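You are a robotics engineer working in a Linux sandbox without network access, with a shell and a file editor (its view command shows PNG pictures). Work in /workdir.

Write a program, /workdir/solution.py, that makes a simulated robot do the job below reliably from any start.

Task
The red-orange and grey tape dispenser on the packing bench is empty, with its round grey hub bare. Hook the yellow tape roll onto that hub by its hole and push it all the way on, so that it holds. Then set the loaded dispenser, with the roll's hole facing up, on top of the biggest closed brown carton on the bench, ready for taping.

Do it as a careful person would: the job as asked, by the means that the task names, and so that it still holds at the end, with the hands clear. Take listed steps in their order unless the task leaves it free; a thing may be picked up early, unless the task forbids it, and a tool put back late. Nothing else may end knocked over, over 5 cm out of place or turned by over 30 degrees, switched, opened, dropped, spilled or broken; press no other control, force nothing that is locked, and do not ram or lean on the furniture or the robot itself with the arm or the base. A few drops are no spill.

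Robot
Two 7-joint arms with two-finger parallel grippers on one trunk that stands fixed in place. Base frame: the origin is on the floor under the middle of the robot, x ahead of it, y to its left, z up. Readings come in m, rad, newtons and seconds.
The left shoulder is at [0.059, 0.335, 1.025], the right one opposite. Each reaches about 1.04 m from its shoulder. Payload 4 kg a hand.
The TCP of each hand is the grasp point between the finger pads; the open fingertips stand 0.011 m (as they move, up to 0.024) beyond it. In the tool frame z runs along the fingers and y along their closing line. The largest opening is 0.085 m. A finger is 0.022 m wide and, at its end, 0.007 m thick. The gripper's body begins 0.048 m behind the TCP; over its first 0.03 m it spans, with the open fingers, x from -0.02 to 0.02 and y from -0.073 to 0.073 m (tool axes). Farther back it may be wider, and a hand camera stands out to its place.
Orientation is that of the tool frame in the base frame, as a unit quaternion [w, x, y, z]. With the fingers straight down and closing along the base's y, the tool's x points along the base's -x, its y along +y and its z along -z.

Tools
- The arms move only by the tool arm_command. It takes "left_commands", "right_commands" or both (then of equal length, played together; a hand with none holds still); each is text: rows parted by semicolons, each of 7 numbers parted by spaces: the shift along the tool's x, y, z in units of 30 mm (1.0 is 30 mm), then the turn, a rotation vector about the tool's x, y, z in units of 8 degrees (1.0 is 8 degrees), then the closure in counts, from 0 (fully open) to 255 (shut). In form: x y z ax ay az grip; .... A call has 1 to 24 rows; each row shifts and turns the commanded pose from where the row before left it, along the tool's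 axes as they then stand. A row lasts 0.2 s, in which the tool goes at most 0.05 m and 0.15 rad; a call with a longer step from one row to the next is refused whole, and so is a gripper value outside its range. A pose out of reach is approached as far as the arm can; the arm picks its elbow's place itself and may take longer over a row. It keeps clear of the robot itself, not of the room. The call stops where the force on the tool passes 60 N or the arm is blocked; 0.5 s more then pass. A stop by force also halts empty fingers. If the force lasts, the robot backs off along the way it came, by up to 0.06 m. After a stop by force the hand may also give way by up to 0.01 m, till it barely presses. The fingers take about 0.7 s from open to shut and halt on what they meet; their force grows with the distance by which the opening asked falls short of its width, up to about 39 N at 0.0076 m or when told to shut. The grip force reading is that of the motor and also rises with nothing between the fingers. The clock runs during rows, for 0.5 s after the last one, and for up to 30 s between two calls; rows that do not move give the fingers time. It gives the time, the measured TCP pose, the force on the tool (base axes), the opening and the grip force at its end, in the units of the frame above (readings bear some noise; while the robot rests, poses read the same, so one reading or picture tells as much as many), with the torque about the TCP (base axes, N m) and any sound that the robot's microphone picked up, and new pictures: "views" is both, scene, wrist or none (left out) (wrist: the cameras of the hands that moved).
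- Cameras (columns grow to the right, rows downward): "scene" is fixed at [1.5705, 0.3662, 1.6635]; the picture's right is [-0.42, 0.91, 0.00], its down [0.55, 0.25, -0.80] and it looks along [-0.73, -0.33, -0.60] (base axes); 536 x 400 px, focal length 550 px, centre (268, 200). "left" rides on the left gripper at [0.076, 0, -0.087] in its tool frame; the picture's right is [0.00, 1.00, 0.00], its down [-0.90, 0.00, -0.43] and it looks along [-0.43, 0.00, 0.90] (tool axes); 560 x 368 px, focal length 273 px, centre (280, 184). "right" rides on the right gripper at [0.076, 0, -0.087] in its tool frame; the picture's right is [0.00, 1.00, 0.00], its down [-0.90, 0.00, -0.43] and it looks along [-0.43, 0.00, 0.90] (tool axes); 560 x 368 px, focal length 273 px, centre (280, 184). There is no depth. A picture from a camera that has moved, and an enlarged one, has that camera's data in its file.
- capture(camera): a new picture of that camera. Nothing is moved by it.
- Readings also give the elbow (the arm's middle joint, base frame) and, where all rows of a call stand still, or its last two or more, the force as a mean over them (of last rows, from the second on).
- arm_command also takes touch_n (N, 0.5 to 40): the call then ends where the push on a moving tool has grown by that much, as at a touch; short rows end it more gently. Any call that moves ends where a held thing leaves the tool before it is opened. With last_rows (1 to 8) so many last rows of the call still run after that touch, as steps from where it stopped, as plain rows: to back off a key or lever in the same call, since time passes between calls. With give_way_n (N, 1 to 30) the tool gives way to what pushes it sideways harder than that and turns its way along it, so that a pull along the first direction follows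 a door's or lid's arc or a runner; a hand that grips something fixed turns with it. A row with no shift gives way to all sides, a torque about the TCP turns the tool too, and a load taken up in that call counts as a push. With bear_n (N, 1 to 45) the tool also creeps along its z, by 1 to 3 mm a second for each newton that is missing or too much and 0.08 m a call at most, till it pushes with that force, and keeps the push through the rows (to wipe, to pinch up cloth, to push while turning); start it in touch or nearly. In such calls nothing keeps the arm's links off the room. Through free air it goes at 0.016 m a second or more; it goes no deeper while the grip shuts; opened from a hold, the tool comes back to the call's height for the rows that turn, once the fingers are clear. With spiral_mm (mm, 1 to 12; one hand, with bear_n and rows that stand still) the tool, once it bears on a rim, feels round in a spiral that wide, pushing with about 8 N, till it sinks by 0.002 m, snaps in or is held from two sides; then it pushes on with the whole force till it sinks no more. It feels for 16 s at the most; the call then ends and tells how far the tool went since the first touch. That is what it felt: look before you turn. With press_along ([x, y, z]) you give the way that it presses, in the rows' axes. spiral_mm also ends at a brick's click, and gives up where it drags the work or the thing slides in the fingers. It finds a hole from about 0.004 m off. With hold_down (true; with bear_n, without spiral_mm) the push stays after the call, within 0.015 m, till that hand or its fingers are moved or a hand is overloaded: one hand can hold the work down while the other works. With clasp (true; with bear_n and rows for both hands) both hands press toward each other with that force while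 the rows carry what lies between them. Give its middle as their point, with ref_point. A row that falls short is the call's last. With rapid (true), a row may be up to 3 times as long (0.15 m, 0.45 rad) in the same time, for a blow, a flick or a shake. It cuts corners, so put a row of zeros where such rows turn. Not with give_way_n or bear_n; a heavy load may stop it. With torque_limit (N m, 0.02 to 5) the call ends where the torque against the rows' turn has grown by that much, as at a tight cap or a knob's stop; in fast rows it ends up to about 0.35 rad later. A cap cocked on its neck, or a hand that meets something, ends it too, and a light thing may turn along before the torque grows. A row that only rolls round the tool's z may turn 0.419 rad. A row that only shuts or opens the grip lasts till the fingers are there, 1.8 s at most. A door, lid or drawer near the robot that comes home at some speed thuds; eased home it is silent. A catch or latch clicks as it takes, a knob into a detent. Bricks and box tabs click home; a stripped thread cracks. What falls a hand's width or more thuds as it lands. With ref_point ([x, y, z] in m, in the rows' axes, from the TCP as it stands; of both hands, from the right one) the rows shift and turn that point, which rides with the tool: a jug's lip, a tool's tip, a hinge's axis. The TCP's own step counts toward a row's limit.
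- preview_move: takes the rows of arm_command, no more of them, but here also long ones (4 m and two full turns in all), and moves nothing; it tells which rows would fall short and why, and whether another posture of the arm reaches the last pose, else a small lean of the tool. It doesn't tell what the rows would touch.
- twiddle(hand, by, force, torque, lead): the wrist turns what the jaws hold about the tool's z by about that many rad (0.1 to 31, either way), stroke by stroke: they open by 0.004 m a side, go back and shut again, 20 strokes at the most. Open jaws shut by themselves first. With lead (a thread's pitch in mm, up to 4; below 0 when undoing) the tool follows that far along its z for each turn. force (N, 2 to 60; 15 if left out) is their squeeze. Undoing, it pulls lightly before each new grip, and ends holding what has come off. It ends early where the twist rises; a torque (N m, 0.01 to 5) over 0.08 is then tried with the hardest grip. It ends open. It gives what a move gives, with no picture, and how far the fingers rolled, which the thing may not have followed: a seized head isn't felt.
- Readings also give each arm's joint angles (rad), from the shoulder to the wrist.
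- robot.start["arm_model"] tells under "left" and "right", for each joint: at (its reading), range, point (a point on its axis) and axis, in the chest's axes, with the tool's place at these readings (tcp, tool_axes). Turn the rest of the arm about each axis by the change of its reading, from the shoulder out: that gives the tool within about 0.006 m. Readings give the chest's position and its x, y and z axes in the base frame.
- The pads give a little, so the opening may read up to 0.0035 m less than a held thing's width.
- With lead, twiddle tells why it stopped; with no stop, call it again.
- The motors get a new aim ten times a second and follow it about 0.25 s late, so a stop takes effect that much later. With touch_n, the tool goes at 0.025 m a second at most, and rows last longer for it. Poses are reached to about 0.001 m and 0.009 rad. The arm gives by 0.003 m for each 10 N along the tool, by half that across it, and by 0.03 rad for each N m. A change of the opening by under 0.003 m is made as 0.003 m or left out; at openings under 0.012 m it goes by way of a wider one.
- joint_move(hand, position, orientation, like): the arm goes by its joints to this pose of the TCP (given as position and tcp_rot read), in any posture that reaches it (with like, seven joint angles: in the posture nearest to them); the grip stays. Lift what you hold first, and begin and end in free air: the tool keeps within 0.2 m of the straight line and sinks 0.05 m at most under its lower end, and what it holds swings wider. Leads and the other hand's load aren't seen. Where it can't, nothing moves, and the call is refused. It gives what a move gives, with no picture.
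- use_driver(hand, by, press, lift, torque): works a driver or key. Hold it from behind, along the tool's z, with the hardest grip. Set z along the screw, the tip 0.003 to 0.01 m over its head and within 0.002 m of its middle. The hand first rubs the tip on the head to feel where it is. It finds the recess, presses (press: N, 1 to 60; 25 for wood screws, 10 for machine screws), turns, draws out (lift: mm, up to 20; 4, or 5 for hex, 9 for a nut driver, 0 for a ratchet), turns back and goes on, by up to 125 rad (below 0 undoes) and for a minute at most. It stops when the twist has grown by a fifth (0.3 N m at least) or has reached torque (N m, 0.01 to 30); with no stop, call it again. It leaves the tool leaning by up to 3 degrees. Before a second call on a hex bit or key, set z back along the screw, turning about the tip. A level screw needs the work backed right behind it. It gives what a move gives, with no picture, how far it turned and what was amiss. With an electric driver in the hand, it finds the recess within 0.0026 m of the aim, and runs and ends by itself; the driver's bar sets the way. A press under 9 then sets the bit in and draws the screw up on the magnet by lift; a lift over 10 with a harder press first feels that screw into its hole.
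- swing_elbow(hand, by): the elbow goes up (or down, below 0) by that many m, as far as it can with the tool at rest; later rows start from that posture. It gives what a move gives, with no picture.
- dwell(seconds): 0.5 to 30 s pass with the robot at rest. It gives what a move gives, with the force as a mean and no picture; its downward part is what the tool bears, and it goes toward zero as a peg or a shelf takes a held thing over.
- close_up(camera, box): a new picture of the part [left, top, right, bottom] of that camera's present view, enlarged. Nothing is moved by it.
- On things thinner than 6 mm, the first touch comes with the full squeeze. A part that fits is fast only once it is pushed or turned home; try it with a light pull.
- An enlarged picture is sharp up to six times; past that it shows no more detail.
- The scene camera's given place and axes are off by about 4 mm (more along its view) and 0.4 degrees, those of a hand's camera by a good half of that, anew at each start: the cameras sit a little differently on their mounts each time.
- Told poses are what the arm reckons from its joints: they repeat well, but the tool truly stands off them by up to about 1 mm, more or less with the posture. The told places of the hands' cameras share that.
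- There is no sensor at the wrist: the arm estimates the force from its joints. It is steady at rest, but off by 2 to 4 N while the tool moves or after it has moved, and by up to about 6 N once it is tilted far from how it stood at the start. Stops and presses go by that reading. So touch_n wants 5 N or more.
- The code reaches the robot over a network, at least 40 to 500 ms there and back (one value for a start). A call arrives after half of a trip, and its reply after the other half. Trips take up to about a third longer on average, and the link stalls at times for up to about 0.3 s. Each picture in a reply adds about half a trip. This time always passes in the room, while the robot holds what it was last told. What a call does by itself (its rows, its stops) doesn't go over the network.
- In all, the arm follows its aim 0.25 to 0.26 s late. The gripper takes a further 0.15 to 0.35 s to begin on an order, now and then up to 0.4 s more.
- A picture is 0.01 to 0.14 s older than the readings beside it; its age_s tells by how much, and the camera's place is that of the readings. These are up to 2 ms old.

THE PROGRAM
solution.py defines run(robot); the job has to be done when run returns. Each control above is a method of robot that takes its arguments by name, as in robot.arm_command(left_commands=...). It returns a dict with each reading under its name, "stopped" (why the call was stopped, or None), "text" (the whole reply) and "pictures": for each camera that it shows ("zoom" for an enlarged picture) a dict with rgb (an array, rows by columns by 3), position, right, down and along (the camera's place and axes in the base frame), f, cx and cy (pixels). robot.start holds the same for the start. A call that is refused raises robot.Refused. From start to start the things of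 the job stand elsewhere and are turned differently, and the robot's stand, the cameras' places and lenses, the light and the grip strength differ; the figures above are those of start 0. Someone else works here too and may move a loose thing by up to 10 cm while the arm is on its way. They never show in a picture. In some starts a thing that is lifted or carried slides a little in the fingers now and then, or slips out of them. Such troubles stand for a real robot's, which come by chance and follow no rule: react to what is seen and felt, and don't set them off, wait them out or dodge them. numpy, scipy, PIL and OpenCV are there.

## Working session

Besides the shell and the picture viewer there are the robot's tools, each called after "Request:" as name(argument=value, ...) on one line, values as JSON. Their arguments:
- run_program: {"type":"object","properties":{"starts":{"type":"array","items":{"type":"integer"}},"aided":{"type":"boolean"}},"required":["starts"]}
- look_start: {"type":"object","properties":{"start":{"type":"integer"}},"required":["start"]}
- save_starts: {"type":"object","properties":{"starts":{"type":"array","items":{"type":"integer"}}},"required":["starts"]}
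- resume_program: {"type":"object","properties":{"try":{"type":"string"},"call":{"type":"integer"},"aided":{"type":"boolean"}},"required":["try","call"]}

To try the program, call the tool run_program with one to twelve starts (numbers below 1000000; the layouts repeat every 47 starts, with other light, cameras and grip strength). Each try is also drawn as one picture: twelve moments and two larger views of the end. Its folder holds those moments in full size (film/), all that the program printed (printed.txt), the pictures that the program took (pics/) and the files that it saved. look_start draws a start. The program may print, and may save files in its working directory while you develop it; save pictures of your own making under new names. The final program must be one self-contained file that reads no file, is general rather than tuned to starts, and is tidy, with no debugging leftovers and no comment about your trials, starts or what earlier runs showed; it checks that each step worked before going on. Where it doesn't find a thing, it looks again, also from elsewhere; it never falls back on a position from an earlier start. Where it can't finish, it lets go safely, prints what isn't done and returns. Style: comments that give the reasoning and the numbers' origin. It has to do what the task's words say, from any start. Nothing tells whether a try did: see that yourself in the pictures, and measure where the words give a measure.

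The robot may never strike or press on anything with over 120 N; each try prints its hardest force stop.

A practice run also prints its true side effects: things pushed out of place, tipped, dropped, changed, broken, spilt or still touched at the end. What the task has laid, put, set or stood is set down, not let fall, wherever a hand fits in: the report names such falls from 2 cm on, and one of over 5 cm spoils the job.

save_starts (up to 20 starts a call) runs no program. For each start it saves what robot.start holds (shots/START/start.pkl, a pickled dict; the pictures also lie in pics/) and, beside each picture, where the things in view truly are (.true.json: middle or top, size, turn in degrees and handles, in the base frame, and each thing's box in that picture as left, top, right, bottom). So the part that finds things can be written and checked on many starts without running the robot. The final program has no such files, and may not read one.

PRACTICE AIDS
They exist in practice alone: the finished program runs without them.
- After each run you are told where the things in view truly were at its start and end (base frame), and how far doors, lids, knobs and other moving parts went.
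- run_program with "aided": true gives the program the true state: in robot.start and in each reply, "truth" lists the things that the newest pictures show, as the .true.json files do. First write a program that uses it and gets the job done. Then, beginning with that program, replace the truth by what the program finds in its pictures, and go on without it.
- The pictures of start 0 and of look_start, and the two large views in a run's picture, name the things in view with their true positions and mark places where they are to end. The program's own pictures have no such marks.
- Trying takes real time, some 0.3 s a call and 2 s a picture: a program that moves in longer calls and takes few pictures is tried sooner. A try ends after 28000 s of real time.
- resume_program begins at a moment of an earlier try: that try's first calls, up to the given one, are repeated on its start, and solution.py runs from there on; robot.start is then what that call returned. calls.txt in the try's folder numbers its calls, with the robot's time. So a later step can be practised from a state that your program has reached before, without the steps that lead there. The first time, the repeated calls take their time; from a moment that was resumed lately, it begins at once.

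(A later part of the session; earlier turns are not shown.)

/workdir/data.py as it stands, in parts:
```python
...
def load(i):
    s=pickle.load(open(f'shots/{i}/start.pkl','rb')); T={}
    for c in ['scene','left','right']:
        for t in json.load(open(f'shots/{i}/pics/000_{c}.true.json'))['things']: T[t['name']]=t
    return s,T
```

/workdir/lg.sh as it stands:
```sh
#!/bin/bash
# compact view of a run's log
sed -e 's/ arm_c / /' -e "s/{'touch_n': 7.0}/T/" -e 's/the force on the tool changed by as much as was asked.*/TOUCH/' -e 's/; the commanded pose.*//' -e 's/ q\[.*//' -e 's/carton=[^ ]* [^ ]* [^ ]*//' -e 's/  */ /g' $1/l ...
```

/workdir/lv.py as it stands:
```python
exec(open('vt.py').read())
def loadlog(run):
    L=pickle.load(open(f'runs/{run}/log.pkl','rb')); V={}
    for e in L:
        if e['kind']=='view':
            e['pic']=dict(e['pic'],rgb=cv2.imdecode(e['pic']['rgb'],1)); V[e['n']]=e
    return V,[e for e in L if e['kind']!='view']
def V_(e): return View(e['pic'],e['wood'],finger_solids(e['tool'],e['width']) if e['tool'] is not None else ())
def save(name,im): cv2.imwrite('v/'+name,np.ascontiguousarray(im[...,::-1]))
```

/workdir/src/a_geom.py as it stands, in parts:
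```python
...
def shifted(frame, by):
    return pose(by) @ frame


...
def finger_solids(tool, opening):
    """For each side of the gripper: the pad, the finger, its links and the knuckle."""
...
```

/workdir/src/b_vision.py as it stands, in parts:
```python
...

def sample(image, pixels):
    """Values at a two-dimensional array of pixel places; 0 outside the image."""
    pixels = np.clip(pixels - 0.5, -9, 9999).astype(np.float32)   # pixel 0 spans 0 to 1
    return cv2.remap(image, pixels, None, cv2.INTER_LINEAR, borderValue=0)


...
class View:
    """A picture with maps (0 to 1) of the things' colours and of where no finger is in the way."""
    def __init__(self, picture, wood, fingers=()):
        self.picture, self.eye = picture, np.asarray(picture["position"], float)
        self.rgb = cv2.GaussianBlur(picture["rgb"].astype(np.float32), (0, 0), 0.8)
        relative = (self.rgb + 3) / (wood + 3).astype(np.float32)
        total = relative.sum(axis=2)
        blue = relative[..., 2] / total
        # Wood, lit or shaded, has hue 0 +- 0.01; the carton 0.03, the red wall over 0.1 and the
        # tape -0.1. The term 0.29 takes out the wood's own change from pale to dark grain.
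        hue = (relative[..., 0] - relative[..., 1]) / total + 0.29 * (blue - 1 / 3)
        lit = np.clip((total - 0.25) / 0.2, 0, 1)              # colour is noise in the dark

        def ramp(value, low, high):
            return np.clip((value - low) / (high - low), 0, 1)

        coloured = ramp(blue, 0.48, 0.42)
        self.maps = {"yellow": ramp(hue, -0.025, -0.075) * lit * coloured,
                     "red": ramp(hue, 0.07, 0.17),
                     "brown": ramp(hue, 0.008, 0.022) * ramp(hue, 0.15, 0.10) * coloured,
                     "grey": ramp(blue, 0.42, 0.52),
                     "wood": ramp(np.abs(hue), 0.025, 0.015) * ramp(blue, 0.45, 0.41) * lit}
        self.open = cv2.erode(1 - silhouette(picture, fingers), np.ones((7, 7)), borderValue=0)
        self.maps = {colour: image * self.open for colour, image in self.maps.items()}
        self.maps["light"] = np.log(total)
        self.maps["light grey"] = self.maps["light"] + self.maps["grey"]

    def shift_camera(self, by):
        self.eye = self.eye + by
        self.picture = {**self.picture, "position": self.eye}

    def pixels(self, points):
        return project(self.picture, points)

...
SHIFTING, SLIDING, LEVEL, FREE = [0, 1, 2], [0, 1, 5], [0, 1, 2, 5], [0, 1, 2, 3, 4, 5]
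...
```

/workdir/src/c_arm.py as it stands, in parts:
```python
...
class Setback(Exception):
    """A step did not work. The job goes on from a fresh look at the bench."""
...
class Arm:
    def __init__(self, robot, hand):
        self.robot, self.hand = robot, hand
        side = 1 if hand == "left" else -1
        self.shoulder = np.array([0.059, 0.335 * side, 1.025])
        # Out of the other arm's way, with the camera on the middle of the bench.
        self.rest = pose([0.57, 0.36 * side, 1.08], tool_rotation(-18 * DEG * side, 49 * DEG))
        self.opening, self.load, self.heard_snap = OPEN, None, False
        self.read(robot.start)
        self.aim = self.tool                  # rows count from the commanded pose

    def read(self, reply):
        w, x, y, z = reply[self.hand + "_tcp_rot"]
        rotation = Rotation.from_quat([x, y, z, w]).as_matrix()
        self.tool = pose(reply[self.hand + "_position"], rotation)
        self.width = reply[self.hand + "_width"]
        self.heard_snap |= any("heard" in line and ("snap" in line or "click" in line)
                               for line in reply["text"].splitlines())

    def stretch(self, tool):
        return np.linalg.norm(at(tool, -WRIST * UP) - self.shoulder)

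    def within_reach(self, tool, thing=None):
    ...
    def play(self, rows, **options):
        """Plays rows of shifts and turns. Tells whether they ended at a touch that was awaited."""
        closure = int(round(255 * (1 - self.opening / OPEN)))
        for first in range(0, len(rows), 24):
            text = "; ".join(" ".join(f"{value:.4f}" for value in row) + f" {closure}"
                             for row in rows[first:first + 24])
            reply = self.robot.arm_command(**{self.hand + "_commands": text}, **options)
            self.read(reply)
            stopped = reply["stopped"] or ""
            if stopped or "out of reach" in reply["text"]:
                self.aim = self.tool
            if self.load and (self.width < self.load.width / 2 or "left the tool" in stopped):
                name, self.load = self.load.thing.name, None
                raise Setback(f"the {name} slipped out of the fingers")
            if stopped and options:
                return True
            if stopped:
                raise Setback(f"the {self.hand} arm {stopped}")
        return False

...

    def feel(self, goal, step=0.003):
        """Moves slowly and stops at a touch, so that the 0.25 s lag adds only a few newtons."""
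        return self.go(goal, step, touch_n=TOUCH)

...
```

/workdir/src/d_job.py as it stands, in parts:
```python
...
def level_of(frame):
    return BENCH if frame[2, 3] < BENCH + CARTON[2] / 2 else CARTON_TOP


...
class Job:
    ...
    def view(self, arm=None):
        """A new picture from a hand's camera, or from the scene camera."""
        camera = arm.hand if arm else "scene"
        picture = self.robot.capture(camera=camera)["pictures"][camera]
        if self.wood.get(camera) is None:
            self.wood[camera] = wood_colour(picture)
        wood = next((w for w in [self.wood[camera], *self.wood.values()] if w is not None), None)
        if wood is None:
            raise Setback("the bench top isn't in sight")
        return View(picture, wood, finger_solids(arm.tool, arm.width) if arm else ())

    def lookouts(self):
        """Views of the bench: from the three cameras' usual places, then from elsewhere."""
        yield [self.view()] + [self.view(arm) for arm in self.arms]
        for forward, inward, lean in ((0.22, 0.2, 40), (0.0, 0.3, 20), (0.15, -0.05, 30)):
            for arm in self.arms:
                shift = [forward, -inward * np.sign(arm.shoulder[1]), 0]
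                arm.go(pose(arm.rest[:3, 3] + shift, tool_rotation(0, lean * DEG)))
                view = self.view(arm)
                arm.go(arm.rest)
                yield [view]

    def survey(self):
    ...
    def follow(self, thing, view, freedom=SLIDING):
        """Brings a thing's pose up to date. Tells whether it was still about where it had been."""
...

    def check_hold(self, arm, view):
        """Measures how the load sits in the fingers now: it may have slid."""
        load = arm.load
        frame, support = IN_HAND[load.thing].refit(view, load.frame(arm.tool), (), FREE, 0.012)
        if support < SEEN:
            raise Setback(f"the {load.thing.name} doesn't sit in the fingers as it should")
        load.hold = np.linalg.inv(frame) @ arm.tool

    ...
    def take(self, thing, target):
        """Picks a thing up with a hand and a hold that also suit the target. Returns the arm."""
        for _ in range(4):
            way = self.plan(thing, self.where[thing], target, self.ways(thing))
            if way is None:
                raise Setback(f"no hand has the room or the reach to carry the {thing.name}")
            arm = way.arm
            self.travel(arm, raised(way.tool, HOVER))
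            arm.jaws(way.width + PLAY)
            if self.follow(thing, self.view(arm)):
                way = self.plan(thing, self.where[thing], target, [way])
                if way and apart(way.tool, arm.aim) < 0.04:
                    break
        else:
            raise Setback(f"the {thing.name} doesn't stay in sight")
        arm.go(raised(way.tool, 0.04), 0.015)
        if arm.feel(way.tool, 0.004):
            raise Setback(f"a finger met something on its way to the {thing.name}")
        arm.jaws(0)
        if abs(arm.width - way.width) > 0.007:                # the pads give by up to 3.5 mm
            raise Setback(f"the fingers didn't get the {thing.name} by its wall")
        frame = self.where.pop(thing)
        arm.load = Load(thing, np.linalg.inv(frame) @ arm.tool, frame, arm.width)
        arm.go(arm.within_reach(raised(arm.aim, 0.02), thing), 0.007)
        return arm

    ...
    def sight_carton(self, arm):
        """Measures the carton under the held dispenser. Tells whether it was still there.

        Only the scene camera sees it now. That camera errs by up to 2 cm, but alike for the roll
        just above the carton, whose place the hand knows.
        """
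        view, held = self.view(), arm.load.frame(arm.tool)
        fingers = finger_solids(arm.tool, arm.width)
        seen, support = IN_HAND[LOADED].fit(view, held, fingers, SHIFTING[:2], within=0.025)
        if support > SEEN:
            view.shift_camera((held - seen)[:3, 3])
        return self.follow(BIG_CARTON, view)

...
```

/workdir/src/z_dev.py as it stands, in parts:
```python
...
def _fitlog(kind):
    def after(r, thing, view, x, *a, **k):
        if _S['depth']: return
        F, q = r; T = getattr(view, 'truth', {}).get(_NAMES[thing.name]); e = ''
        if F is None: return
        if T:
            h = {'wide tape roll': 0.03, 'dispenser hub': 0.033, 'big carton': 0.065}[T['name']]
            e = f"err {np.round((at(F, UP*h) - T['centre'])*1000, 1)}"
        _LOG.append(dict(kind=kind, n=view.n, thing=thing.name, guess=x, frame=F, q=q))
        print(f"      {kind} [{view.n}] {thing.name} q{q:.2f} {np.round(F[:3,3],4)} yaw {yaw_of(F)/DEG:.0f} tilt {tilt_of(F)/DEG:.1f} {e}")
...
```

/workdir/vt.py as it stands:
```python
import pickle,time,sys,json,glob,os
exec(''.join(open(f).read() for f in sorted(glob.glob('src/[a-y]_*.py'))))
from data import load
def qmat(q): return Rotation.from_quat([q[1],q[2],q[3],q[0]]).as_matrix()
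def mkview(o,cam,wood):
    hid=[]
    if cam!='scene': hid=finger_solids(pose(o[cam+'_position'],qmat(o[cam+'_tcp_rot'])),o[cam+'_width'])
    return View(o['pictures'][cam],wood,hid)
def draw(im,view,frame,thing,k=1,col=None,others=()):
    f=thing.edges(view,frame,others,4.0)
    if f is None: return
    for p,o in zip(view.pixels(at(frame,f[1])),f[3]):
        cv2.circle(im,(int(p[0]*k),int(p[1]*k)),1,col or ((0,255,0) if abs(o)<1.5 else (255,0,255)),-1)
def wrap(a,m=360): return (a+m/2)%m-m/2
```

```bash
cd /workdir && cat > sub.py <<'EOF'
def sub(p,pairs):
    s=open(p).read()
    for a,b in pairs:
        assert s.count(a)==1,(p,a,s.count(a)); s=s.replace(a,b)
    open(p,'w').write(s)
def span(p,a,b):
    s=open(p).read(); i=s.index(a); return s[i:s.index(b,i)]
EOF
python3 - <<'EOF'
exec(open('/workdir/sub.py').read())
sub('src/c_arm.py',[
('''        self.opening, self.load, self.heard_snap = OPEN, None, False
''','''        self.opening, self.load, self.heard_snap = OPEN, None, False
        self.camera_shift = 0.0               # puts the camera's given place right, along its view
'''),
('''                               for line in reply["text"].splitlines())
''','''                               for line in reply["text"].splitlines())
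        if self.load and (self.width < self.load.width / 2 or "left the tool" in reply["text"]):
            name, self.load, self.aim = self.load.thing.name, None, self.tool
            raise Setback(f"the {name} slipped out of the fingers")
'''),
('''            if self.load and (self.width < self.load.width / 2 or "left the tool" in stopped):
                name, self.load = self.load.thing.name, None
                raise Setback(f"the {name} slipped out of the fingers")
''',''),
('''    def feel(self, goal, step=0.003):''','''    def settle(self):
        """Lets the last millimetre of a move die away, and reckons on from where the tool is."""
        self.read(self.robot.dwell(seconds=0.5))
        self.aim = self.tool

    def feel(self, goal, step=0.003):'''),
])
sub('src/d_job.py',[
('''        camera = arm.hand if arm else "scene"
''','''        camera = arm.hand if arm else "scene"
        if arm:
            arm.settle()
'''),
('''        return View(picture, wood, finger_solids(arm.tool, arm.width) if arm else ())
''','''        if arm is None:
            return View(picture, wood)
        return View(camera_moved(picture, arm.camera_shift * np.array(picture["along"])), wood,
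                    finger_solids(arm.tool, arm.width))
'''),
('''    def check_hold(self, arm, view):''','''    def calibrate(self, arm, view, thing):
        """Sets a hand camera's place right by the height at which it has just seen a thing.

        The given place is off by up to 9 mm along the view. What is left over is the thing's own.
        """
        along, frame = np.array(view.picture["along"]), self.where[thing]
        shift = arm.camera_shift + (level_of(frame) - frame[2, 3]) / along[2]
        shift = np.clip(shift, -0.009, 0.009)
        self.where[thing] = shifted(frame, (shift - arm.camera_shift) * along)
        arm.camera_shift = shift

    def check_hold(self, arm, view):'''),
('''            if self.follow(thing, self.view(arm)):
''','''            view = self.view(arm)
            if self.follow(thing, view, LEVEL):
                self.calibrate(arm, view, thing)
'''),
('''            view.shift_camera((held - seen)[:3, 3])
''','''            view = View(camera_moved(view.picture, (held - seen)[:3, 3]), view.wood)
'''),
])
sub('src/b_vision.py',[
('''    def shift_camera(self, by):
        self.eye = self.eye + by
        self.picture = {**self.picture, "position": self.eye}

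''',''),
('''def sample(image, pixels):''','''def camera_moved(picture, by):
    return {**picture, "position": picture["position"] + by}


def sample(image, pixels):'''),
('''        self.picture, self.eye = picture, np.asarray(picture["position"], float)
''','''        self.picture, self.wood, self.eye = picture, wood, np.array(picture["position"], float)
'''),
])
sub('src/z_dev.py',[
("F, q = r; T = getattr(view, 'truth', {})","view.n = getattr(view, 'n', _S['n']); F, q = r; T = getattr(view, 'truth', _S['truth'])"),
("            else:\n                h = kw","            elif name == 'dwell': pass\n            else:\n                h = kw"),
])
EOF
grep -n "left the tool\|leaves the tool" -r runs/*/log.txt runs/*/printed.txt | head -3; ./mk.sh
```

```text
runs/008_start0/printed.txt:10:    ! stopped in row 5 (right hand): the held thing left the tool; the commanded pose is now the measured one
runs/008_start0/printed.txt:11:right move [ 0.8422 -0.2061  1.0114] err [ -0.   -0.2 -57.9] rot 0.004 stopped in row 5 (right hand): the held thing left the tool; the commanded pose is now the measured one F [3.1, -0.6, -0.4] q [0.147, 1.089, -0.087, 0.41, 0.101, 1.293, -0.08]
1280 solution.py
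```

```bash
cd /workdir && cut -c1-220 runs/008_start0/printed.txt | sed -n 1,24p; ls runs/008_start0
```

```text
   T [('wide tape', [0.841, -0.156, 0.873], -121.0, 0), ('dispenser', [0.841, -0.156, 0.873], -19.7, None), ('tape disp', [0.832, -0.175, 0.879], -174.0, 0)]
    ! stops so far: 1
right move [ 0.8422 -0.2061  0.9714] err [-0.1 -0.1 -1. ] rot 0.011 None F [1.8, -1.6, -0.6] q [0.145, 1.094, -0.094, 0.342, 0.101, 1.353, -0.07]
    ! stops so far: 1
right move [ 0.8422 -0.2061  0.9114] err [ 0.1  0.1 -1. ] rot 0.008 None F [3.7, -0.6, 1.2] q [0.138, 1.084, -0.093, 0.559, 0.105, 1.148, -0.086]
    ! stops so far: 1
jaws 255 0.0432 37.8 99.1
   T [('wide tape', [0.841, -0.157, 0.873], -119.0, 0), ('dispenser', [0.841, -0.157, 0.873], -17.9, None), ('tape disp', [0.831, -0.176, 0.88], -173.0, 0)]
    ! stops so far: 1
    ! stopped in row 5 (right hand): the held thing left the tool; the commanded pose is now the measured one
right move [ 0.8422 -0.2061  1.0114] err [ -0.   -0.2 -57.9] rot 0.004 stopped in row 5 (right hand): the held thing left the tool; the commanded pose is now the measured one F [3.1, -0.6, -0.4] q [0.147, 1.089, -0.087, 
   T [('wide tape', [0.843, -0.156, 0.873], -118.0, 0), ('dispenser', [0.843, -0.156, 0.873], -17.4, None), ('tape disp', [0.834, -0.175, 0.879], -173.0, 0)]
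    ! stops so far: 1
right move [ 0.7  -0.25  1.2 ] err [-0.5  0.  -0.7] rot 0.006 None F [2.9, -2.0, 0.8] q [0.093, 0.178, -0.054, 1.67, 0.175, 0.248, -0.176]
   T [('wide tape', [0.843, -0.156, 0.873], -118.0, 0), ('dispenser', [0.843, -0.156, 0.873], -17.4, None), ('tape disp', [0.834, -0.175, 0.879], -173.0, 0)]
    ! stops so far: 1
right move [ 0.7  -0.25  1.2 ] err [-0.1  0.   0.1] rot 0.005 None F [3.3, -1.0, 1.9] q [0.473, 0.429, 0.442, 2.164, 0.009, -1.164, -0.182]
   T [('wide tape', [0.843, -0.156, 0.873], -118.0, 0), ('dispenser', [0.843, -0.156, 0.873], -17.4, None), ('tape disp', [0.834, -0.175, 0.879], -173.0, 0)]
    ! stops so far: 1
right move [ 0.6  -0.25  1.3 ] err [-0.1  0.7 -0.1] rot 0.007 None F [1.9, -0.3, 1.2] q [0.639, 0.721, 0.665, 2.211, -0.353, -2.044, -0.443]
   T [('dispenser', [0.843, -0.156, 0.873], -17.4, None), ('tape disp', [0.834, -0.175, 0.879], -173.0, 0)]
    ! stops so far: 1
right move [ 0.6  -0.25  1.3 ] err [-0.4  1.1 -0.2] rot 0.004 None F [2.0, -1.2, 2.2] q [0.728, 1.276, 1.082, 1.614, -1.192, -1.993, -0.808]
   T [('dispenser', [0.843, -0.156, 0.873], -17.4, None), ('tape disp', [0.834, -0.175, 0.879], -173.0, 0)]
a.pkl
calls.txt
film
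film.png
pics
printed.txt
solution.py
```

Request:
run_program(starts=[63,64,65,66,67,68,69,70,71,72,73,74], aided=true)

```text
start 63: the program ran to its end; ended at 110 s after 59 calls; force stops 0; side effects: none; picture: runs/025_start63/film.png
truly, at the start (base frame, m): dispenser hub middle [0.758, 0.047, 0.743], turned to -0.0 degrees (shut 0.0, open 360.0); tape dispenser middle [0.74, 0.058, 0.749], turned 91.0 degrees; big carton middle [0.673, -0.248, 0.775], turned -112.0 degrees
truly, at the end (base frame, m): dispenser hub middle [0.679, -0.263, 0.873], turned to 6.7 degrees (shut 0.0, open 360.0); tape dispenser middle [0.666, -0.246, 0.879], turned 70.0 degrees; big carton middle [0.673, -0.248, 0.775], turned -112.0 degrees; wide tape roll middle [0.679, -0.263, 0.873], turned -121.0 degrees; packing carton front flap middle [0.92, 0.465, 0.87], turned to 6.0 degrees (shut -90.0, open 60.0)
truly, parts that move: dispenser hub turns from 0 (shut) to 360 (open) degrees: -0 at the start, -0.1 to 6.7 on the way, 6.7 at the end; packing carton front flap turns from -90 (shut) to 60 (open) degrees: 6 at the start, 6 to 6 on the way, 6 at the end; packing carton right flap turns from -90 (shut) to 60 (open) degrees: 5 at the start, 5 to 5 on the way, 5 at the end; packing carton left flap turns from -90 (shut) to 60 (open) degrees: 7 at the start, 7 to 7 on the way, 7 at the end; packing carton back flap turns from -90 (shut) to 60 (open) degrees: 4 at the start, 4 to 4 on the way, 4 at the end; parcel scale tare button slides from 0 (shut) to 2 (open) mm: -0 at the start, -0 to -0 on the way, -0 at the end
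Done: the loaded dispenser stands on the big carton.

start 64: the program ran to its end; ended at 124 s after 59 calls; force stops 0; side effects: none; picture: runs/025_start64/film.png
truly, at the start (base frame, m): dispenser hub middle [0.662, 0.12, 0.743], turned to -0.0 degrees (shut 0.0, open 360.0); tape dispenser middle [0.67, 0.1, 0.749], turned -125.0 degrees; big carton middle [0.914, -0.241, 0.775], turned 164.0 degrees
truly, at the end (base frame, m): dispenser hub middle [0.919, -0.227, 0.873], turned to -8.9 degrees (shut 0.0, open 360.0); tape dispenser middle [0.922, -0.248, 0.879], turned -138.0 degrees; big carton middle [0.914, -0.241, 0.775], turned 164.0 degrees; packing carton front flap middle [0.92, 0.465, 0.87], turned to 6.0 degrees (shut -90.0, open 60.0); wide tape roll middle [0.919, -0.227, 0.873], turned -126.0 degrees
truly, parts that move: dispenser hub turns from 0 (shut) to 360 (open) degrees: -0 at the start, -8.9 to 0.6 on the way, -8.9 at the end; packing carton front flap turns from -90 (shut) to 60 (open) degrees: 6 at the start, 6 to 6 on the way, 6 at the end; packing carton right flap turns from -90 (shut) to 60 (open) degrees: 5 at the start, 5 to 5 on the way, 5 at the end; packing carton left flap turns from -90 (shut) to 60 (open) degrees: 7 at the start, 7 to 7 on the way, 7 at the end; packing carton back flap turns from -90 (shut) to 60 (open) degrees: 4 at the start, 4 to 4 on the way, 4 at the end; parcel scale tare button slides from 0 (shut) to 2 (open) mm: -0 at the start, -0 to -0 on the way, -0 at the end; sheet end turns from -120 (shut) to 120 (open) degrees: 0 at the start, 0 to 0 on the way, 0 at the end; sheet end turns from -120 (shut) to 120 (open) degrees: 0 at the start, 0 to 0 on the way,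 0 at the end
Done: the loaded dispenser stands on the big carton.

start 65: the program ran to its end; ended at 113 s after 59 calls; force stops 0; side effects: none; picture: runs/025_start65/film.png
truly, at the start (base frame, m): dispenser hub middle [0.819, 0.027, 0.743], turned to -0.0 degrees (shut 0.0, open 360.0); tape dispenser middle [0.798, 0.031, 0.749], turned 112.0 degrees; big carton middle [0.891, -0.289, 0.775], turned 136.0 degrees
truly, at the end (base frame, m): dispenser hub middle [0.9, -0.3, 0.873], turned to -0.1 degrees (shut 0.0, open 360.0); tape dispenser middle [0.882, -0.288, 0.879], turned 88.0 degrees; big carton middle [0.891, -0.289, 0.775], turned 136.0 degrees; wide tape roll middle [0.9, -0.3, 0.873], turned -120.0 degrees
truly, parts that move: dispenser hub turns from 0 (shut) to 360 (open) degrees: -0 at the start, -1.6 to 0.9 on the way, -0.1 at the end; packing carton front flap turns from -90 (shut) to 60 (open) degrees: 6 at the start, 6 to 6 on the way, 6 at the end; packing carton right flap turns from -90 (shut) to 60 (open) degrees: 5 at the start, 5 to 5 on the way, 5 at the end; packing carton left flap turns from -90 (shut) to 60 (open) degrees: 7 at the start, 7 to 7 on the way, 7 at the end; packing carton back flap turns from -90 (shut) to 60 (open) degrees: 4 at the start, 4 to 4 on the way, 4 at the end; parcel scale tare button slides from 0 (shut) to 2 (open) mm: -0 at the start, -0 to -0 on the way, -0 at the end; sheet end turns from -120 (shut) to 120 (open) degrees: 0 at the start, 0 to 0 on the way, 0 at the end
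Done: the loaded dispenser stands on the big carton.

start 66: the program ran to its end; ended at 105 s after 58 calls; force stops 0; side effects: none; picture: runs/025_start66/film.png
truly, at the start (base frame, m): dispenser hub middle [0.909, 0.011, 0.743], turned to -0.0 degrees (shut 0.0, open 360.0); tape dispenser middle [0.912, 0.032, 0.749], turned 24.0 degrees; big carton middle [0.601, -0.045, 0.775], turned 177.0 degrees; wide tape roll middle [0.67, 0.28, 0.74], turned -90.0 degrees
truly, at the end (base frame, m): dispenser hub middle [0.594, -0.058, 0.873], turned to 7.8 degrees (shut 0.0, open 360.0); tape dispenser middle [0.602, -0.038, 0.879], turned 12.0 degrees; big carton middle [0.601, -0.045, 0.775], turned 177.0 degrees; wide tape roll middle [0.594, -0.058, 0.873], turned -124.0 degrees; packing carton front flap middle [0.87, 0.465, 0.87], turned to 6.0 degrees (shut -90.0, open 60.0); packing carton right flap middle [0.93, 0.38, 0.866], turned to 5.0 degrees (shut -90.0, open 60.0)
truly, parts that move: dispenser hub turns from 0 (shut) to 360 (open) degrees: -0 at the start, -2.7 to 8.4 on the way, 7.8 at the end; packing carton front flap turns from -90 (shut) to 60 (open) degrees: 6 at the start, 6 to 6 on the way, 6 at the end; packing carton right flap turns from -90 (shut) to 60 (open) degrees: 5 at the start, 5 to 5 on the way, 5 at the end; packing carton back flap turns from -90 (shut) to 60 (open) degrees: 4 at the start, 4 to 4 on the way, 4 at the end; packing carton left flap turns from -90 (shut) to 60 (open) degrees: 7 at the start, 7 to 7 on the way, 7 at the end; sheet end turns from -120 (shut) to 120 (open) degrees: 0 at the start, 0 to 0 on the way, 0 at the end; sheet end turns from -120 (shut) to 120 (open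) degrees: -0 at the start, -0 to -0 on the way, -0 at the end; sheet end turns from -120 (shut) to 120 (open) degrees: 0 at the start, 0 to 0 on the way, 0 at the end
Done: the loaded dispenser stands on the big carton.

start 67: the program ran to its end; ended at 128 s after 59 calls; force stops 0; side effects: none; picture: runs/025_start67/film.png
truly, at the start (base frame, m): dispenser hub middle [0.595, 0.119, 0.743], turned to -0.0 degrees (shut 0.0, open 360.0); tape dispenser middle [0.592, 0.098, 0.749], turned -156.0 degrees; big carton middle [0.759, -0.231, 0.775], turned 20.0 degrees; wide tape roll middle [0.67, 0.33, 0.74], turned -90.0 degrees
truly, at the end (base frame, m): dispenser hub middle [0.768, -0.222, 0.873], turned to -3.8 degrees (shut 0.0, open 360.0); tape dispenser middle [0.756, -0.24, 0.879], turned 179.0 degrees; big carton middle [0.759, -0.231, 0.775], turned 20.0 degrees; wide tape roll middle [0.768, -0.222, 0.873], turned -143.0 degrees; packing carton front flap middle [0.87, 0.515, 0.87], turned to 6.0 degrees (shut -90.0, open 60.0); packing carton right flap middle [0.93, 0.431, 0.866], turned to 5.0 degrees (shut -90.0, open 60.0)
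truly, parts that move: dispenser hub turns from 0 (shut) to 360 (open) degrees: -0 at the start, -4.9 to -0 on the way, -3.8 at the end; packing carton front flap turns from -90 (shut) to 60 (open) degrees: 6 at the start, 6 to 6 on the way, 6 at the end; packing carton right flap turns from -90 (shut) to 60 (open) degrees: 5 at the start, 5 to 5 on the way, 5 at the end; packing carton left flap turns from -90 (shut) to 60 (open) degrees: 7 at the start, 7 to 7 on the way, 7 at the end; packing carton back flap turns from -90 (shut) to 60 (open) degrees: 4 at the start, 4 to 4 on the way, 4 at the end
Done: the loaded dispenser stands on the big carton.

start 68: the program ran to its end; ended at 115 s after 59 calls; force stops 0; side effects: none; picture: runs/025_start68/film.png
truly, at the start (base frame, m): dispenser hub middle [0.616, 0.083, 0.743], turned to -0.0 degrees (shut 0.0, open 360.0); tape dispenser middle [0.597, 0.073, 0.749], turned 149.0 degrees; big carton middle [0.895, -0.265, 0.775], turned 35.0 degrees
truly, at the end (base frame, m): dispenser hub middle [0.912, -0.268, 0.873], turned to -3.1 degrees (shut 0.0, open 360.0); tape dispenser middle [0.891, -0.272, 0.879], turned 135.0 degrees; big carton middle [0.895, -0.265, 0.775], turned 35.0 degrees; packing carton front flap middle [0.87, 0.465, 0.87], turned to 6.0 degrees (shut -90.0, open 60.0); wide tape roll middle [0.912, -0.268, 0.873], turned -125.0 degrees; packing carton right flap middle [0.93, 0.38, 0.866], turned to 5.0 degrees (shut -90.0, open 60.0)
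truly, parts that move: dispenser hub turns from 0 (shut) to 360 (open) degrees: -0 at the start, -3.1 to 1.3 on the way, -3.1 at the end; packing carton front flap turns from -90 (shut) to 60 (open) degrees: 6 at the start, 6 to 6 on the way, 6 at the end; packing carton right flap turns from -90 (shut) to 60 (open) degrees: 5 at the start, 5 to 5 on the way, 5 at the end; packing carton left flap turns from -90 (shut) to 60 (open) degrees: 7 at the start, 7 to 7 on the way, 7 at the end; packing carton back flap turns from -90 (shut) to 60 (open) degrees: 4 at the start, 4 to 4 on the way, 4 at the end; parcel scale tare button slides from 0 (shut) to 2 (open) mm: -0 at the start, -0 to -0 on the way, -0 at the end; sheet end turns from -120 (shut) to 120 (open) degrees: 0 at the start, 0 to 0 on the way, 0 at the end; sheet end turns from -120 (shut) to 120 (open) degrees: 0 at the start, 0 to 0 on the way, 0 at the end
Done: the loaded dispenser stands on the big carton.

start 69: the program ran to its end; ended at 136 s after 65 calls; force stops 0; side effects: none; picture: runs/025_start69/film.png
truly, at the start (base frame, m): dispenser hub middle [0.881, 0.103, 0.743], turned to -0.0 degrees (shut 0.0, open 360.0); tape dispenser middle [0.877, 0.124, 0.749], turned 43.0 degrees; big carton middle [0.782, -0.156, 0.775], turned 174.0 degrees; wide tape roll middle [0.72, 0.33, 0.74], turned -90.0 degrees
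truly, at the end (base frame, m): dispenser hub middle [0.775, -0.169, 0.873], turned to 1.1 degrees (shut 0.0, open 360.0); tape dispenser middle [0.782, -0.149, 0.879], turned 12.0 degrees; big carton middle [0.782, -0.156, 0.775], turned 174.0 degrees; wide tape roll middle [0.775, -0.169, 0.873], turned -138.0 degrees; packing carton front flap middle [0.92, 0.515, 0.87], turned to 6.0 degrees (shut -90.0, open 60.0)
truly, parts that move: dispenser hub turns from 0 (shut) to 360 (open) degrees: -0 at the start, -2.7 to 1.6 on the way, 1.1 at the end; packing carton front flap turns from -90 (shut) to 60 (open) degrees: 6 at the start, 6 to 6 on the way, 6 at the end; packing carton right flap turns from -90 (shut) to 60 (open) degrees: 5 at the start, 5 to 5 on the way, 5 at the end; packing carton back flap turns from -90 (shut) to 60 (open) degrees: 4 at the start, 4 to 4 on the way, 4 at the end; packing carton left flap turns from -90 (shut) to 60 (open) degrees: 7 at the start, 7 to 7 on the way, 7 at the end; sheet end turns from -120 (shut) to 120 (open) degrees: 0 at the start, 0 to 0 on the way, 0 at the end
Done: the loaded dispenser stands on the big carton.

start 70: the program ran to its end; ended at 101 s after 58 calls; force stops 0; side effects: none; picture: runs/025_start70/film.png
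truly, at the start (base frame, m): dispenser hub middle [0.697, 0.097, 0.743], turned to -0.0 degrees (shut 0.0, open 360.0); tape dispenser middle [0.713, 0.112, 0.749], turned -14.0 degrees; big carton middle [0.836, -0.26, 0.775], turned -29.0 degrees; wide tape roll middle [0.67, 0.28, 0.74], turned -90.0 degrees
truly, at the end (base frame, m): dispenser hub middle [0.82, -0.26, 0.873], turned to -1.1 degrees (shut 0.0, open 360.0); tape dispenser middle [0.841, -0.255, 0.879], turned -45.0 degrees; big carton middle [0.836, -0.26, 0.775], turned -29.0 degrees; wide tape roll middle [0.82, -0.26, 0.873], turned -135.0 degrees; packing carton front flap middle [0.87, 0.465, 0.87], turned to 6.0 degrees (shut -90.0, open 60.0); packing carton right flap middle [0.93, 0.381, 0.866], turned to 5.0 degrees (shut -90.0, open 60.0)
truly, parts that move: dispenser hub turns from 0 (shut) to 360 (open) degrees: -0 at the start, -3.8 to 2.4 on the way, -1.1 at the end; packing carton front flap turns from -90 (shut) to 60 (open) degrees: 6 at the start, 6 to 6 on the way, 6 at the end; packing carton right flap turns from -90 (shut) to 60 (open) degrees: 5 at the start, 5 to 5 on the way, 5 at the end; packing carton back flap turns from -90 (shut) to 60 (open) degrees: 4 at the start, 4 to 4 on the way, 4 at the end; packing carton left flap turns from -90 (shut) to 60 (open) degrees: 7 at the start, 7 to 7 on the way, 7 at the end; sheet end turns from -120 (shut) to 120 (open) degrees: 0 at the start, 0 to 0 on the way, 0 at the end; sheet end turns from -120 (shut) to 120 (open) degrees: 0 at the start, 0 to 0 on the way, 0 at the end; sheet end turns from -120 (shut) to 120 (open) degrees: 0 at the start, 0 to 0 on the way, 0 at the end
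Done: the loaded dispenser stands on the big carton.

start 71: the program ran to its end; ended at 102 s after 59 calls; force stops 0; side effects: none; picture: runs/025_start71/film.png
truly, at the start (base frame, m): dispenser hub middle [0.597, -0.064, 0.743], turned to -0.0 degrees (shut 0.0, open 360.0); tape dispenser middle [0.611, -0.08, 0.749], turned -105.0 degrees; big carton middle [0.701, -0.301, 0.775], turned 177.0 degrees; wide tape roll middle [0.67, 0.28, 0.74], turned -90.0 degrees
truly, at the end (base frame, m): dispenser hub middle [0.704, -0.288, 0.873], turned to -9.7 degrees (shut 0.0, open 360.0); tape dispenser middle [0.712, -0.309, 0.879], turned -127.0 degrees; big carton middle [0.701, -0.301, 0.775], turned 177.0 degrees; wide tape roll middle [0.704, -0.288, 0.873], turned -149.0 degrees; packing carton front flap middle [0.87, 0.465, 0.87], turned to 6.0 degrees (shut -90.0, open 60.0); packing carton right flap middle [0.93, 0.38, 0.866], turned to 5.0 degrees (shut -90.0, open 60.0)
truly, parts that move: dispenser hub turns from 0 (shut) to 360 (open) degrees: -0 at the start, -9.7 to -0 on the way, -9.7 at the end; packing carton front flap turns from -90 (shut) to 60 (open) degrees: 6 at the start, 6 to 6 on the way, 6 at the end; packing carton right flap turns from -90 (shut) to 60 (open) degrees: 5 at the start, 5 to 5 on the way, 5 at the end; packing carton left flap turns from -90 (shut) to 60 (open) degrees: 7 at the start, 7 to 7 on the way, 7 at the end; packing carton back flap turns from -90 (shut) to 60 (open) degrees: 4 at the start, 4 to 4 on the way, 4 at the end; parcel scale tare button slides from 0 (shut) to 2 (open) mm: -0 at the start, -0 to -0 on the way, -0 at the end
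Done: the loaded dispenser stands on the big carton.

start 72: the program ran to its end; ended at 250 s after 144 calls; force stops 0; side effects: none; picture: runs/025_start72/film.png
truly, at the start (base frame, m): dispenser hub middle [0.694, 0.11, 0.743], turned to -0.0 degrees (shut 0.0, open 360.0); tape dispenser middle [0.713, 0.1, 0.749], turned -87.0 degrees; big carton middle [0.69, -0.186, 0.775], turned -27.0 degrees
truly, at the end (base frame, m): dispenser hub middle [0.687, -0.174, 0.873], turned to -6.4 degrees (shut 0.0, open 360.0); tape dispenser middle [0.704, -0.187, 0.879], turned -97.0 degrees; big carton middle [0.69, -0.186, 0.775], turned -27.0 degrees; wide tape roll middle [0.687, -0.174, 0.873], turned -120.0 degrees; packing carton front flap middle [0.92, 0.515, 0.87], turned to 6.0 degrees (shut -90.0, open 60.0)
truly, parts that move: dispenser hub turns from 0 (shut) to 360 (open) degrees: -0 at the start, -6.4 to 1.7 on the way, -6.4 at the end; packing carton front flap turns from -90 (shut) to 60 (open) degrees: 6 at the start, 6 to 6 on the way, 6 at the end; packing carton right flap turns from -90 (shut) to 60 (open) degrees: 5 at the start, 5 to 5 on the way, 5 at the end; packing carton left flap turns from -90 (shut) to 60 (open) degrees: 7 at the start, 7 to 7 on the way, 7 at the end; packing carton back flap turns from -90 (shut) to 60 (open) degrees: 4 at the start, 4 to 4 on the way, 4 at the end
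Setback: the roll doesn't go onto the hub
Done: the loaded dispenser stands on the big carton.

start 73: the program ran to its end; ended at 121 s after 67 calls; force stops 0; side effects: none; picture: runs/025_start73/film.png
truly, at the start (base frame, m): dispenser hub middle [0.76, 0.112, 0.743], turned to -0.0 degrees (shut 0.0, open 360.0); tape dispenser middle [0.78, 0.118, 0.749], turned -40.0 degrees; big carton middle [0.997, -0.128, 0.775], turned -145.0 degrees; wide tape roll middle [0.77, 0.28, 0.74], turned -90.0 degrees
truly, at the end (base frame, m): dispenser hub middle [0.986, -0.117, 0.873], turned to 0.0 degrees (shut 0.0, open 360.0); tape dispenser middle [1.007, -0.119, 0.879], turned -62.0 degrees; big carton middle [0.997, -0.128, 0.775], turned -145.0 degrees
truly, parts that move: dispenser hub turns from 0 (shut) to 360 (open) degrees: -0 at the start, -3.2 to -0 on the way, 0 at the end; packing carton front flap turns from -90 (shut) to 60 (open) degrees: 6 at the start, 6 to 6 on the way, 6 at the end; packing carton right flap turns from -90 (shut) to 60 (open) degrees: 5 at the start, 5 to 5 on the way, 5 at the end; packing carton back flap turns from -90 (shut) to 60 (open) degrees: 4 at the start, 4 to 4 on the way, 4 at the end; packing carton left flap turns from -90 (shut) to 60 (open) degrees: 7 at the start, 7 to 7 on the way, 7 at the end; sheet end turns from -120 (shut) to 120 (open) degrees: 0 at the start, 0 to 0 on the way, 0 at the end; sheet end turns from -120 (shut) to 120 (open) degrees: 0 at the start, 0 to 0 on the way, 0 at the end; sheet end turns from -120 (shut) to 120 (open) degrees: 0 at the start, 0 to 0 on the way, 0 at the end
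Done: the loaded dispenser stands on the big carton.

start 74: the program ran to its end; ended at 145 s after 68 calls; force stops 0; side effects: none; picture: runs/025_start74/film.png
truly, at the start (base frame, m): dispenser hub middle [0.639, -0.137, 0.743], turned to -0.0 degrees (shut 0.0, open 360.0); tape dispenser middle [0.619, -0.13, 0.749], turned 103.0 degrees; big carton middle [0.942, -0.173, 0.775], turned 150.0 degrees; wide tape roll middle [0.72, 0.28, 0.74], turned -90.0 degrees
truly, at the end (base frame, m): dispenser hub middle [0.947, -0.186, 0.873], turned to 6.8 degrees (shut 0.0, open 360.0); tape dispenser middle [0.933, -0.17, 0.879], turned 76.0 degrees; big carton middle [0.942, -0.173, 0.775], turned 150.0 degrees; packing carton front flap middle [0.92, 0.465, 0.87], turned to 6.0 degrees (shut -90.0, open 60.0)
truly, parts that move: dispenser hub turns from 0 (shut) to 360 (open) degrees: -0 at the start, -1.8 to 6.8 on the way, 6.8 at the end; packing carton front flap turns from -90 (shut) to 60 (open) degrees: 6 at the start, 6 to 6 on the way, 6 at the end; packing carton right flap turns from -90 (shut) to 60 (open) degrees: 5 at the start, 5 to 5 on the way, 5 at the end; packing carton left flap turns from -90 (shut) to 60 (open) degrees: 7 at the start, 7 to 7 on the way, 7 at the end; packing carton back flap turns from -90 (shut) to 60 (open) degrees: 4 at the start, 4 to 4 on the way, 4 at the end; parcel scale tare button slides from 0 (shut) to 2 (open) mm: -0 at the start, -0 to -0 on the way, -0 at the end; sheet end turns from -120 (shut) to 120 (open) degrees: 0 at the start, 0 to 0 on the way, 0 at the end; sheet end turns from -120 (shut) to 120 (open) degrees: 0 at the start, 0 to 0 on the way, 0 at the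 end
Done: the loaded dispenser stands on the big carton.
```

```bash
cd /workdir && python3 dg.py 025 | cut -c1-300;  ./lg.sh runs/025_start72 | awk '/== take/{c++} c>=1' | awk '/Setback/{exit} {print}' | grep -v 'dispenser q' | cut -c1-130
```

```text
025_start63 STtlPDtdlS hubs 1 snap 1 push [] tilt 8.5 F4.1  []
025_start64 STtlPDtdlS hubs 1 snap 1 push [] tilt 0.6 F8.4  []
025_start65 STtlPDtdlS hubs 1 snap 1 push [] tilt 1.2 F5.8 hub[48]0.47 []
025_start66 STtlPDtdlS hubs 1 snap 1 push [] tilt 0.5 F4.4  []
025_start67 STtlPDtdlS hubs 1 snap 1 push [] tilt 1.0 F4.6  []
025_start68 STtlPDtdlS hubs 1 snap 1 push [] tilt 0.9 F4.8 dispenser[19]0.53 []
025_start69 STtlPDtdlS hubs 1 snap 1 push [20, 30, 40] tilt 0.6 F5.4 hub[53]0.64 []
025_start70 STtlPDtdlS hubs 1 snap 1 push [] tilt 1.1 F5.8  []
025_start71 STtlPDtdlS hubs 1 snap 1 push [] tilt 3.5 F5.6 hub[47]0.6 carton[47]0.63 []
025_start72 STtUdlSTtlPDtdlS hubs 7 snap 1 push [20, 30, 40] tilt 8.0 F4.2 carton[132]0.63 ["Setback: the roll doesn't go onto the hub"]
025_start73 STtlPDtdlS hubs 1 snap 1 push [] tilt 3.3 F6.7 dispenser[19]0 []
025_start74 STtlPDtdlS hubs 1 snap 1 push [20, 30, 40, 40] tilt 2.0 F12.5  []
== take
[8] t26.3 left r8 p[0.7139, 0.3747, 0.8332] F[1.4, -1.0, -0.7] w0.0851
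[9] t27.8 left r1 p[0.7137, 0.375, 0.8328] F[1.3, -1.0, -0.7] w0.0452
[11] capture left roll=[0.72, 0.33, 0.74]/-90.0/0 dispenser=[0.713, 0.1, 0.749]/-87.0/0 
 fit [11] roll q0.94 [0.72 0.3287 0.7056] yaw 10 tilt 0.0 err [-0. -1.3 -4.4]
[12] t30.7 left r2 p[0.7131, 0.3756, 0.8124] F[0.3, -1.3, 0.0] w0.0452
[13] t33.6 left r11 T p[0.7137, 0.3755, 0.7721] F[0.6, 0.1, 0.4] w0.0452
[14] t35.1 left r1 p[0.714, 0.3757, 0.7728] F[1.5, -0.1, 0.8] w0.0232
[15] t36.4 left r3 p[0.7142, 0.3758, 0.7926] F[1.4, -1.8, -2.0] w0.0232
[16] t37.6 left r2 p[0.7138, 0.3756, 0.8229] F[1.1, -2.0, -2.5] w0.0232
[17] t41.3 left r15 p[0.6419, 0.0424, 0.9258] F[0.9, -0.1, -3.0] w0.0223
[19] capture left roll=[0.637, -0.005, 0.892]/-107.0/7 dispenser=[0.713, 0.1, 0.749]/-87.0/0 
 fit [19] roll q0.99 [ 0.639 -0.0069 0.8629] yaw -7 tilt 6.1 err [-1.1 -1.3 0.7]
 fit [19] hub q0.91 [0.6945 0.1092 0.712 ] yaw -87 tilt 0.0 err [ 0.5 -0.8 2. ]
[20] t45.1 left r6 p[0.7035, 0.156, 0.8787] F[0.8, -0.5, -0.2] w0.0223
[22] capture left roll=[0.695, 0.11, 0.845]/-107.0/1 dispenser=[0.713, 0.1, 0.749]/-87.0/0 
 fit [22] roll q0.97 [0.6946 0.1085 0.8151] yaw -8 tilt 0.9 err [-0.7 -1.1 0. ]
[23] t48.0 left r3 p[0.7041, 0.1565, 0.8568] F[0.8, -0.8, -1.9] w0.0223
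[24] t50.2 left r21 T p[0.7048, 0.1564, 0.8441] F[0.9, -0.1, -2.8] w0.0223
 ! stopped in row 8 (left hand): TOUCH
[25] t51.7 left r4 p[0.7037, 0.1562, 0.8801] F[1.7, -1.1, -2.4] w0.0223
[26] t53.6 left r6 p[0.6417, 0.0369, 0.9295] F[0.5, -0.4, -0.4] w0.0223
[28] capture left roll=[0.634, -0.009, 0.894]/-105.0/1 dispenser=[0.713, 0.1, 0.749]/-87.0/0 
 fit [28] roll q0.99 [ 0.6328 -0.0103 0.8648] yaw -7 tilt 0.7 err [-0.9 -1.6 0.8]
 fit [28] hub q0.95 [0.6948 0.1091 0.7119] yaw -87 tilt 0.0 err [ 0.8 -0.9 1.9]
[29] t57.5 left r6 p[0.7036, 0.1556, 0.8791] F[0.3, -0.8, -1.8] w0.0223
[31] capture left roll=[0.697, 0.109, 0.844]/-105.0/3 dispenser=[0.713, 0.1, 0.749]/-87.0/0 
 fit [31] roll q0.97 [0.6973 0.1076 0.8149] yaw -7 tilt 2.5 err [-0.9 -1.1 0.8]
[32] t60.5 left r3 p[0.7031, 0.1568, 0.8576] F[0.4, -0.6, -2.1] w0.0223
[33] t62.7 left r21 T p[0.7037, 0.1566, 0.843] F[0.8, -0.9, -3.8] w0.0223
 ! stopped in row 8 (left hand): TOUCH
[34] t64.2 left r4 p[0.7026, 0.1571, 0.8813] F[0.6, -2.6, -4.2] w0.0223
[35] t66.2 left r6 p[0.6405, 0.0377, 0.9317] F[0.7, 0.0, -1.1] w0.022
[37] capture left roll=[0.633, -0.01, 0.895]/-105.0/2 dispenser=[0.713, 0.1, 0.749]/-87.0/0 
 fit [37] roll q0.98 [ 0.6333 -0.011 0.8649] yaw -5 tilt 2.2 err [-0.9 -1.1 -0.1]
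 fit [37] hub q0.95 [0.6955 0.1093 0.7115] yaw -87 tilt 0.0 err [ 0.5 -0.7 1.5]
[38] t70.2 left r6 p[0.705, 0.1598, 0.8793] F[0.7, 0.0, -1.5] w0.022
[40] capture left roll=[0.697, 0.113, 0.844]/-105.0/1 dispenser=[0.713, 0.1, 0.749]/-87.0/0 
 fit [40] roll q0.95 [0.6964 0.1115 0.815 ] yaw -6 tilt 0.7 err [-0.8 -1.2 1. ]
[41] t73.1 left r3 p[0.7042, 0.1593, 0.8578] F[1.0, -0.8, -1.3] w0.022
[42] t75.4 left r21 T p[0.7052, 0.1597, 0.8432] F[1.3, -1.1, 0.0] w0.022
 ! stopped in row 8 (left hand): TOUCH
[43] t76.9 left r4 p[0.704, 0.1591, 0.8799] F[0.7, -1.4, -3.3] w0.022
[44] t79.0 left r6 p[0.6388, 0.0371, 0.9292] F[-1.2, -1.3, -1.4] w0.022
[46] capture left roll=[0.63, -0.008, 0.893]/-106.0/1 dispenser=[0.713, 0.1, 0.749]/-87.0/0 
 fit [46] roll q0.96 [ 0.6291 -0.0095 0.8636] yaw -7 tilt 0.7 err [-0.9 -1.9 0.6]
 fit [46] hub q0.95 [0.6959 0.1097 0.7118] yaw -87 tilt 0.0 err [ 0.9 -1.3 1.8]
[47] t82.9 left r6 p[0.7059, 0.1541, 0.8796] F[-0.7, -2.0, -1.0] w0.022
[49] capture left roll=[0.697, 0.108, 0.844]/-106.0/0 dispenser=[0.713, 0.1, 0.749]/-87.0/0 
 fit [49] roll q0.98 [0.6958 0.1069 0.8149] yaw -7 tilt 0.3 err [-1.1 -1. 0.9]
[50] t85.9 left r3 p[0.7058, 0.154, 0.8573] F[0.8, -2.3, -0.9] w0.022
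[51] t88.2 left r21 T p[0.7066, 0.1542, 0.8453] F[0.6, -2.4, -0.5] w0.022
 ! stopped in row 8 (left hand): TOUCH
[52] t89.7 left r4 p[0.7046, 0.1542, 0.8801] F[0.4, -0.1, -2.8] w0.022
[53] t91.7 left r6 p[0.6381, 0.0383, 0.9285] F[1.2, -0.3, -3.1] w0.0216
[55] capture left roll=[0.632, -0.009, 0.891]/-104.0/8 dispenser=[0.713, 0.1, 0.749]/-87.0/0 
 fit [55] roll q0.93 [ 0.6357 -0.0101 0.8626] yaw -10 tilt 8.0 err [-0.5 -0.7 1.3]
 fit [55] hub q0.93 [0.6957 0.1098 0.7121] yaw -87 tilt 0.0 err [ 0.7 -1.2 2.1]
[56] t95.8 left r6 p[0.7102, 0.1567, 0.8811] F[0.3, 0.5, -2.1] w0.0216
[58] capture left roll=[0.699, 0.111, 0.845]/-104.0/0 dispenser=[0.713, 0.1, 0.749]/-87.0/0 
 fit [58] roll q0.90 [0.698 0.1092 0.8152] yaw -10 tilt 0.2 err [-0.9 -1.8 0.2]
[59] t99.0 left r3 p[0.7095, 0.1573, 0.8589] F[1.6, -0.2, -0.6] w0.0216
[60] t101.2 left r21 T p[0.7103, 0.1574, 0.847] F[1.1, -1.4, 0.1] w0.0216
 ! stopped in row 7 (left hand): TOUCH
[61] t102.8 left r4 p[0.71, 0.1569, 0.8818] F[1.1, -0.9, -2.1] w0.0216
[62] t104.8 left r6 p[0.6398, 0.0378, 0.9317] F[0.6, -1.1, -2.8] w0.0216
[64] capture left roll=[0.631, -0.009, 0.895]/-102.0/0 dispenser=[0.713, 0.1, 0.749]/-87.0/0 
 fit [64] roll q0.89 [ 0.6294 -0.01 0.8653] yaw -7 tilt 0.6 err [-1.4 -1.2 0.3]
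 fit [64] hub q0.95 [0.696 0.1097 0.7118] yaw -87 tilt 0.0 err [ 1. -1.3 1.8]
[65] t108.6 left r6 p[0.7031, 0.1581, 0.8815] F[1.9, 0.9, -1.1] w0.0216
[67] capture left roll=[0.695, 0.111, 0.84]/-102.0/2 dispenser=[0.713, 0.1, 0.749]/-87.0/0 
 fit [67] roll q0.89 [0.695 0.1097 0.8104] yaw -7 tilt 2.1 err [-1.1 -1.1 0.4]
[68] t111.3 left r2 p[0.7045, 0.1581, 0.8632] F[1.0, 0.4, -2.5] w0.0216
[69] t116.2 left r21 T p[0.7046, 0.1573, 0.8029] F[0.3, 0.6, 0.3] w0.0216
[70] t118.8 left r9 p[0.7042, 0.1574, 0.8874] F[-0.3, -0.5, -1.3] w0.0216
```

```bash
cd /workdir && ./lg.sh runs/025_start66 | awk '/== take/{c++} c==1' | awk '/== let_go/{exit} {print}' | sed -n '9,40p' | cut -c1-150; cat > s3.py <<'EOF'
exec(open('lv.py').read())
ims=[]
for a in sys.argv[1:]:
    run,n=a.split(':'); n=int(n); V,F=loadlog(run); e=V[n]; v=V_(e); k=4
    im=cv2.resize(e['pic']['rgb'],None,fx=k,fy=k,interpolation=cv2.INTER_CUBIC)
    f=[f for f in F if f['n']==n][-1]; c=v.pixels(at(f['frame'],[0.01,0.01,0.05]))*k
    im=cv2.copyMakeBorder(im,400,400,400,400,cv2.BORDER_CONSTANT); c=(c+400).astype(int)
    ims.append((255*(im[c[1]-380:c[1]+380,c[0]-380:c[0]+380]/255.)**0.7).astype(np.uint8))
save('s.png',np.hstack(ims))
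EOF
python3 s3.py 025_start68:19 025_start73:19
```

```text
[15] t40.4 left r3 p[0.6615, 0.2329, 0.7937] F[2.5, 0.2, -2.4] w0.0239
[16] t41.6 left r2 p[0.6624, 0.2334, 0.8242] F[0.4, 3.1, 0.2] w0.0239
[17] t44.8 left r13 p[0.9259, 0.0963, 0.8754] F[0.7, 0.7, -0.3] w0.0239
[19] capture left roll=[0.956, 0.132, 0.844]/-118.0/0 dispenser=[0.912, 0.032, 0.749]/24.0/0 
 fit [19] roll q1.00 [0.9557 0.1314 0.8141] yaw -26 tilt 0.4 err [-0.3 -0.4 0.1]
 fit [19] dispenser q0.98 [0.9091 0.0096 0.7115] yaw 24 tilt 0.0 err [ 0.1 -1.4 1.5]
 fit [19] hub q1.00 [0.9091 0.0097 0.7116] yaw 24 tilt 0.0 err [ 0.1 -1.3 1.6]
[20] t48.1 left r6 p[0.8797, -0.0272, 0.8777] F[0.9, 0.1, 0.1] w0.0239
[22] capture left roll=[0.909, 0.01, 0.845]/-118.0/0 dispenser=[0.912, 0.032, 0.749]/24.0/0 
 fit [22] roll q0.99 [0.9089 0.0091 0.8159] yaw -28 tilt 0.2 err [-0. -0.9 0.9]
[23] t50.7 left r3 p[0.8794, -0.0262, 0.8538] F[0.3, -0.9, 1.4] w0.0239
[24] t54.5 left r21 T p[0.879, -0.0269, 0.8193] F[1.5, -0.4, 0.2] w0.0229
 ! stopped in row 16 (left hand): TOUCH
[25] t56.0 left r1 p[0.8794, -0.0265, 0.8224] F[-0.9, 0.2, -1.2] w0.0229
```

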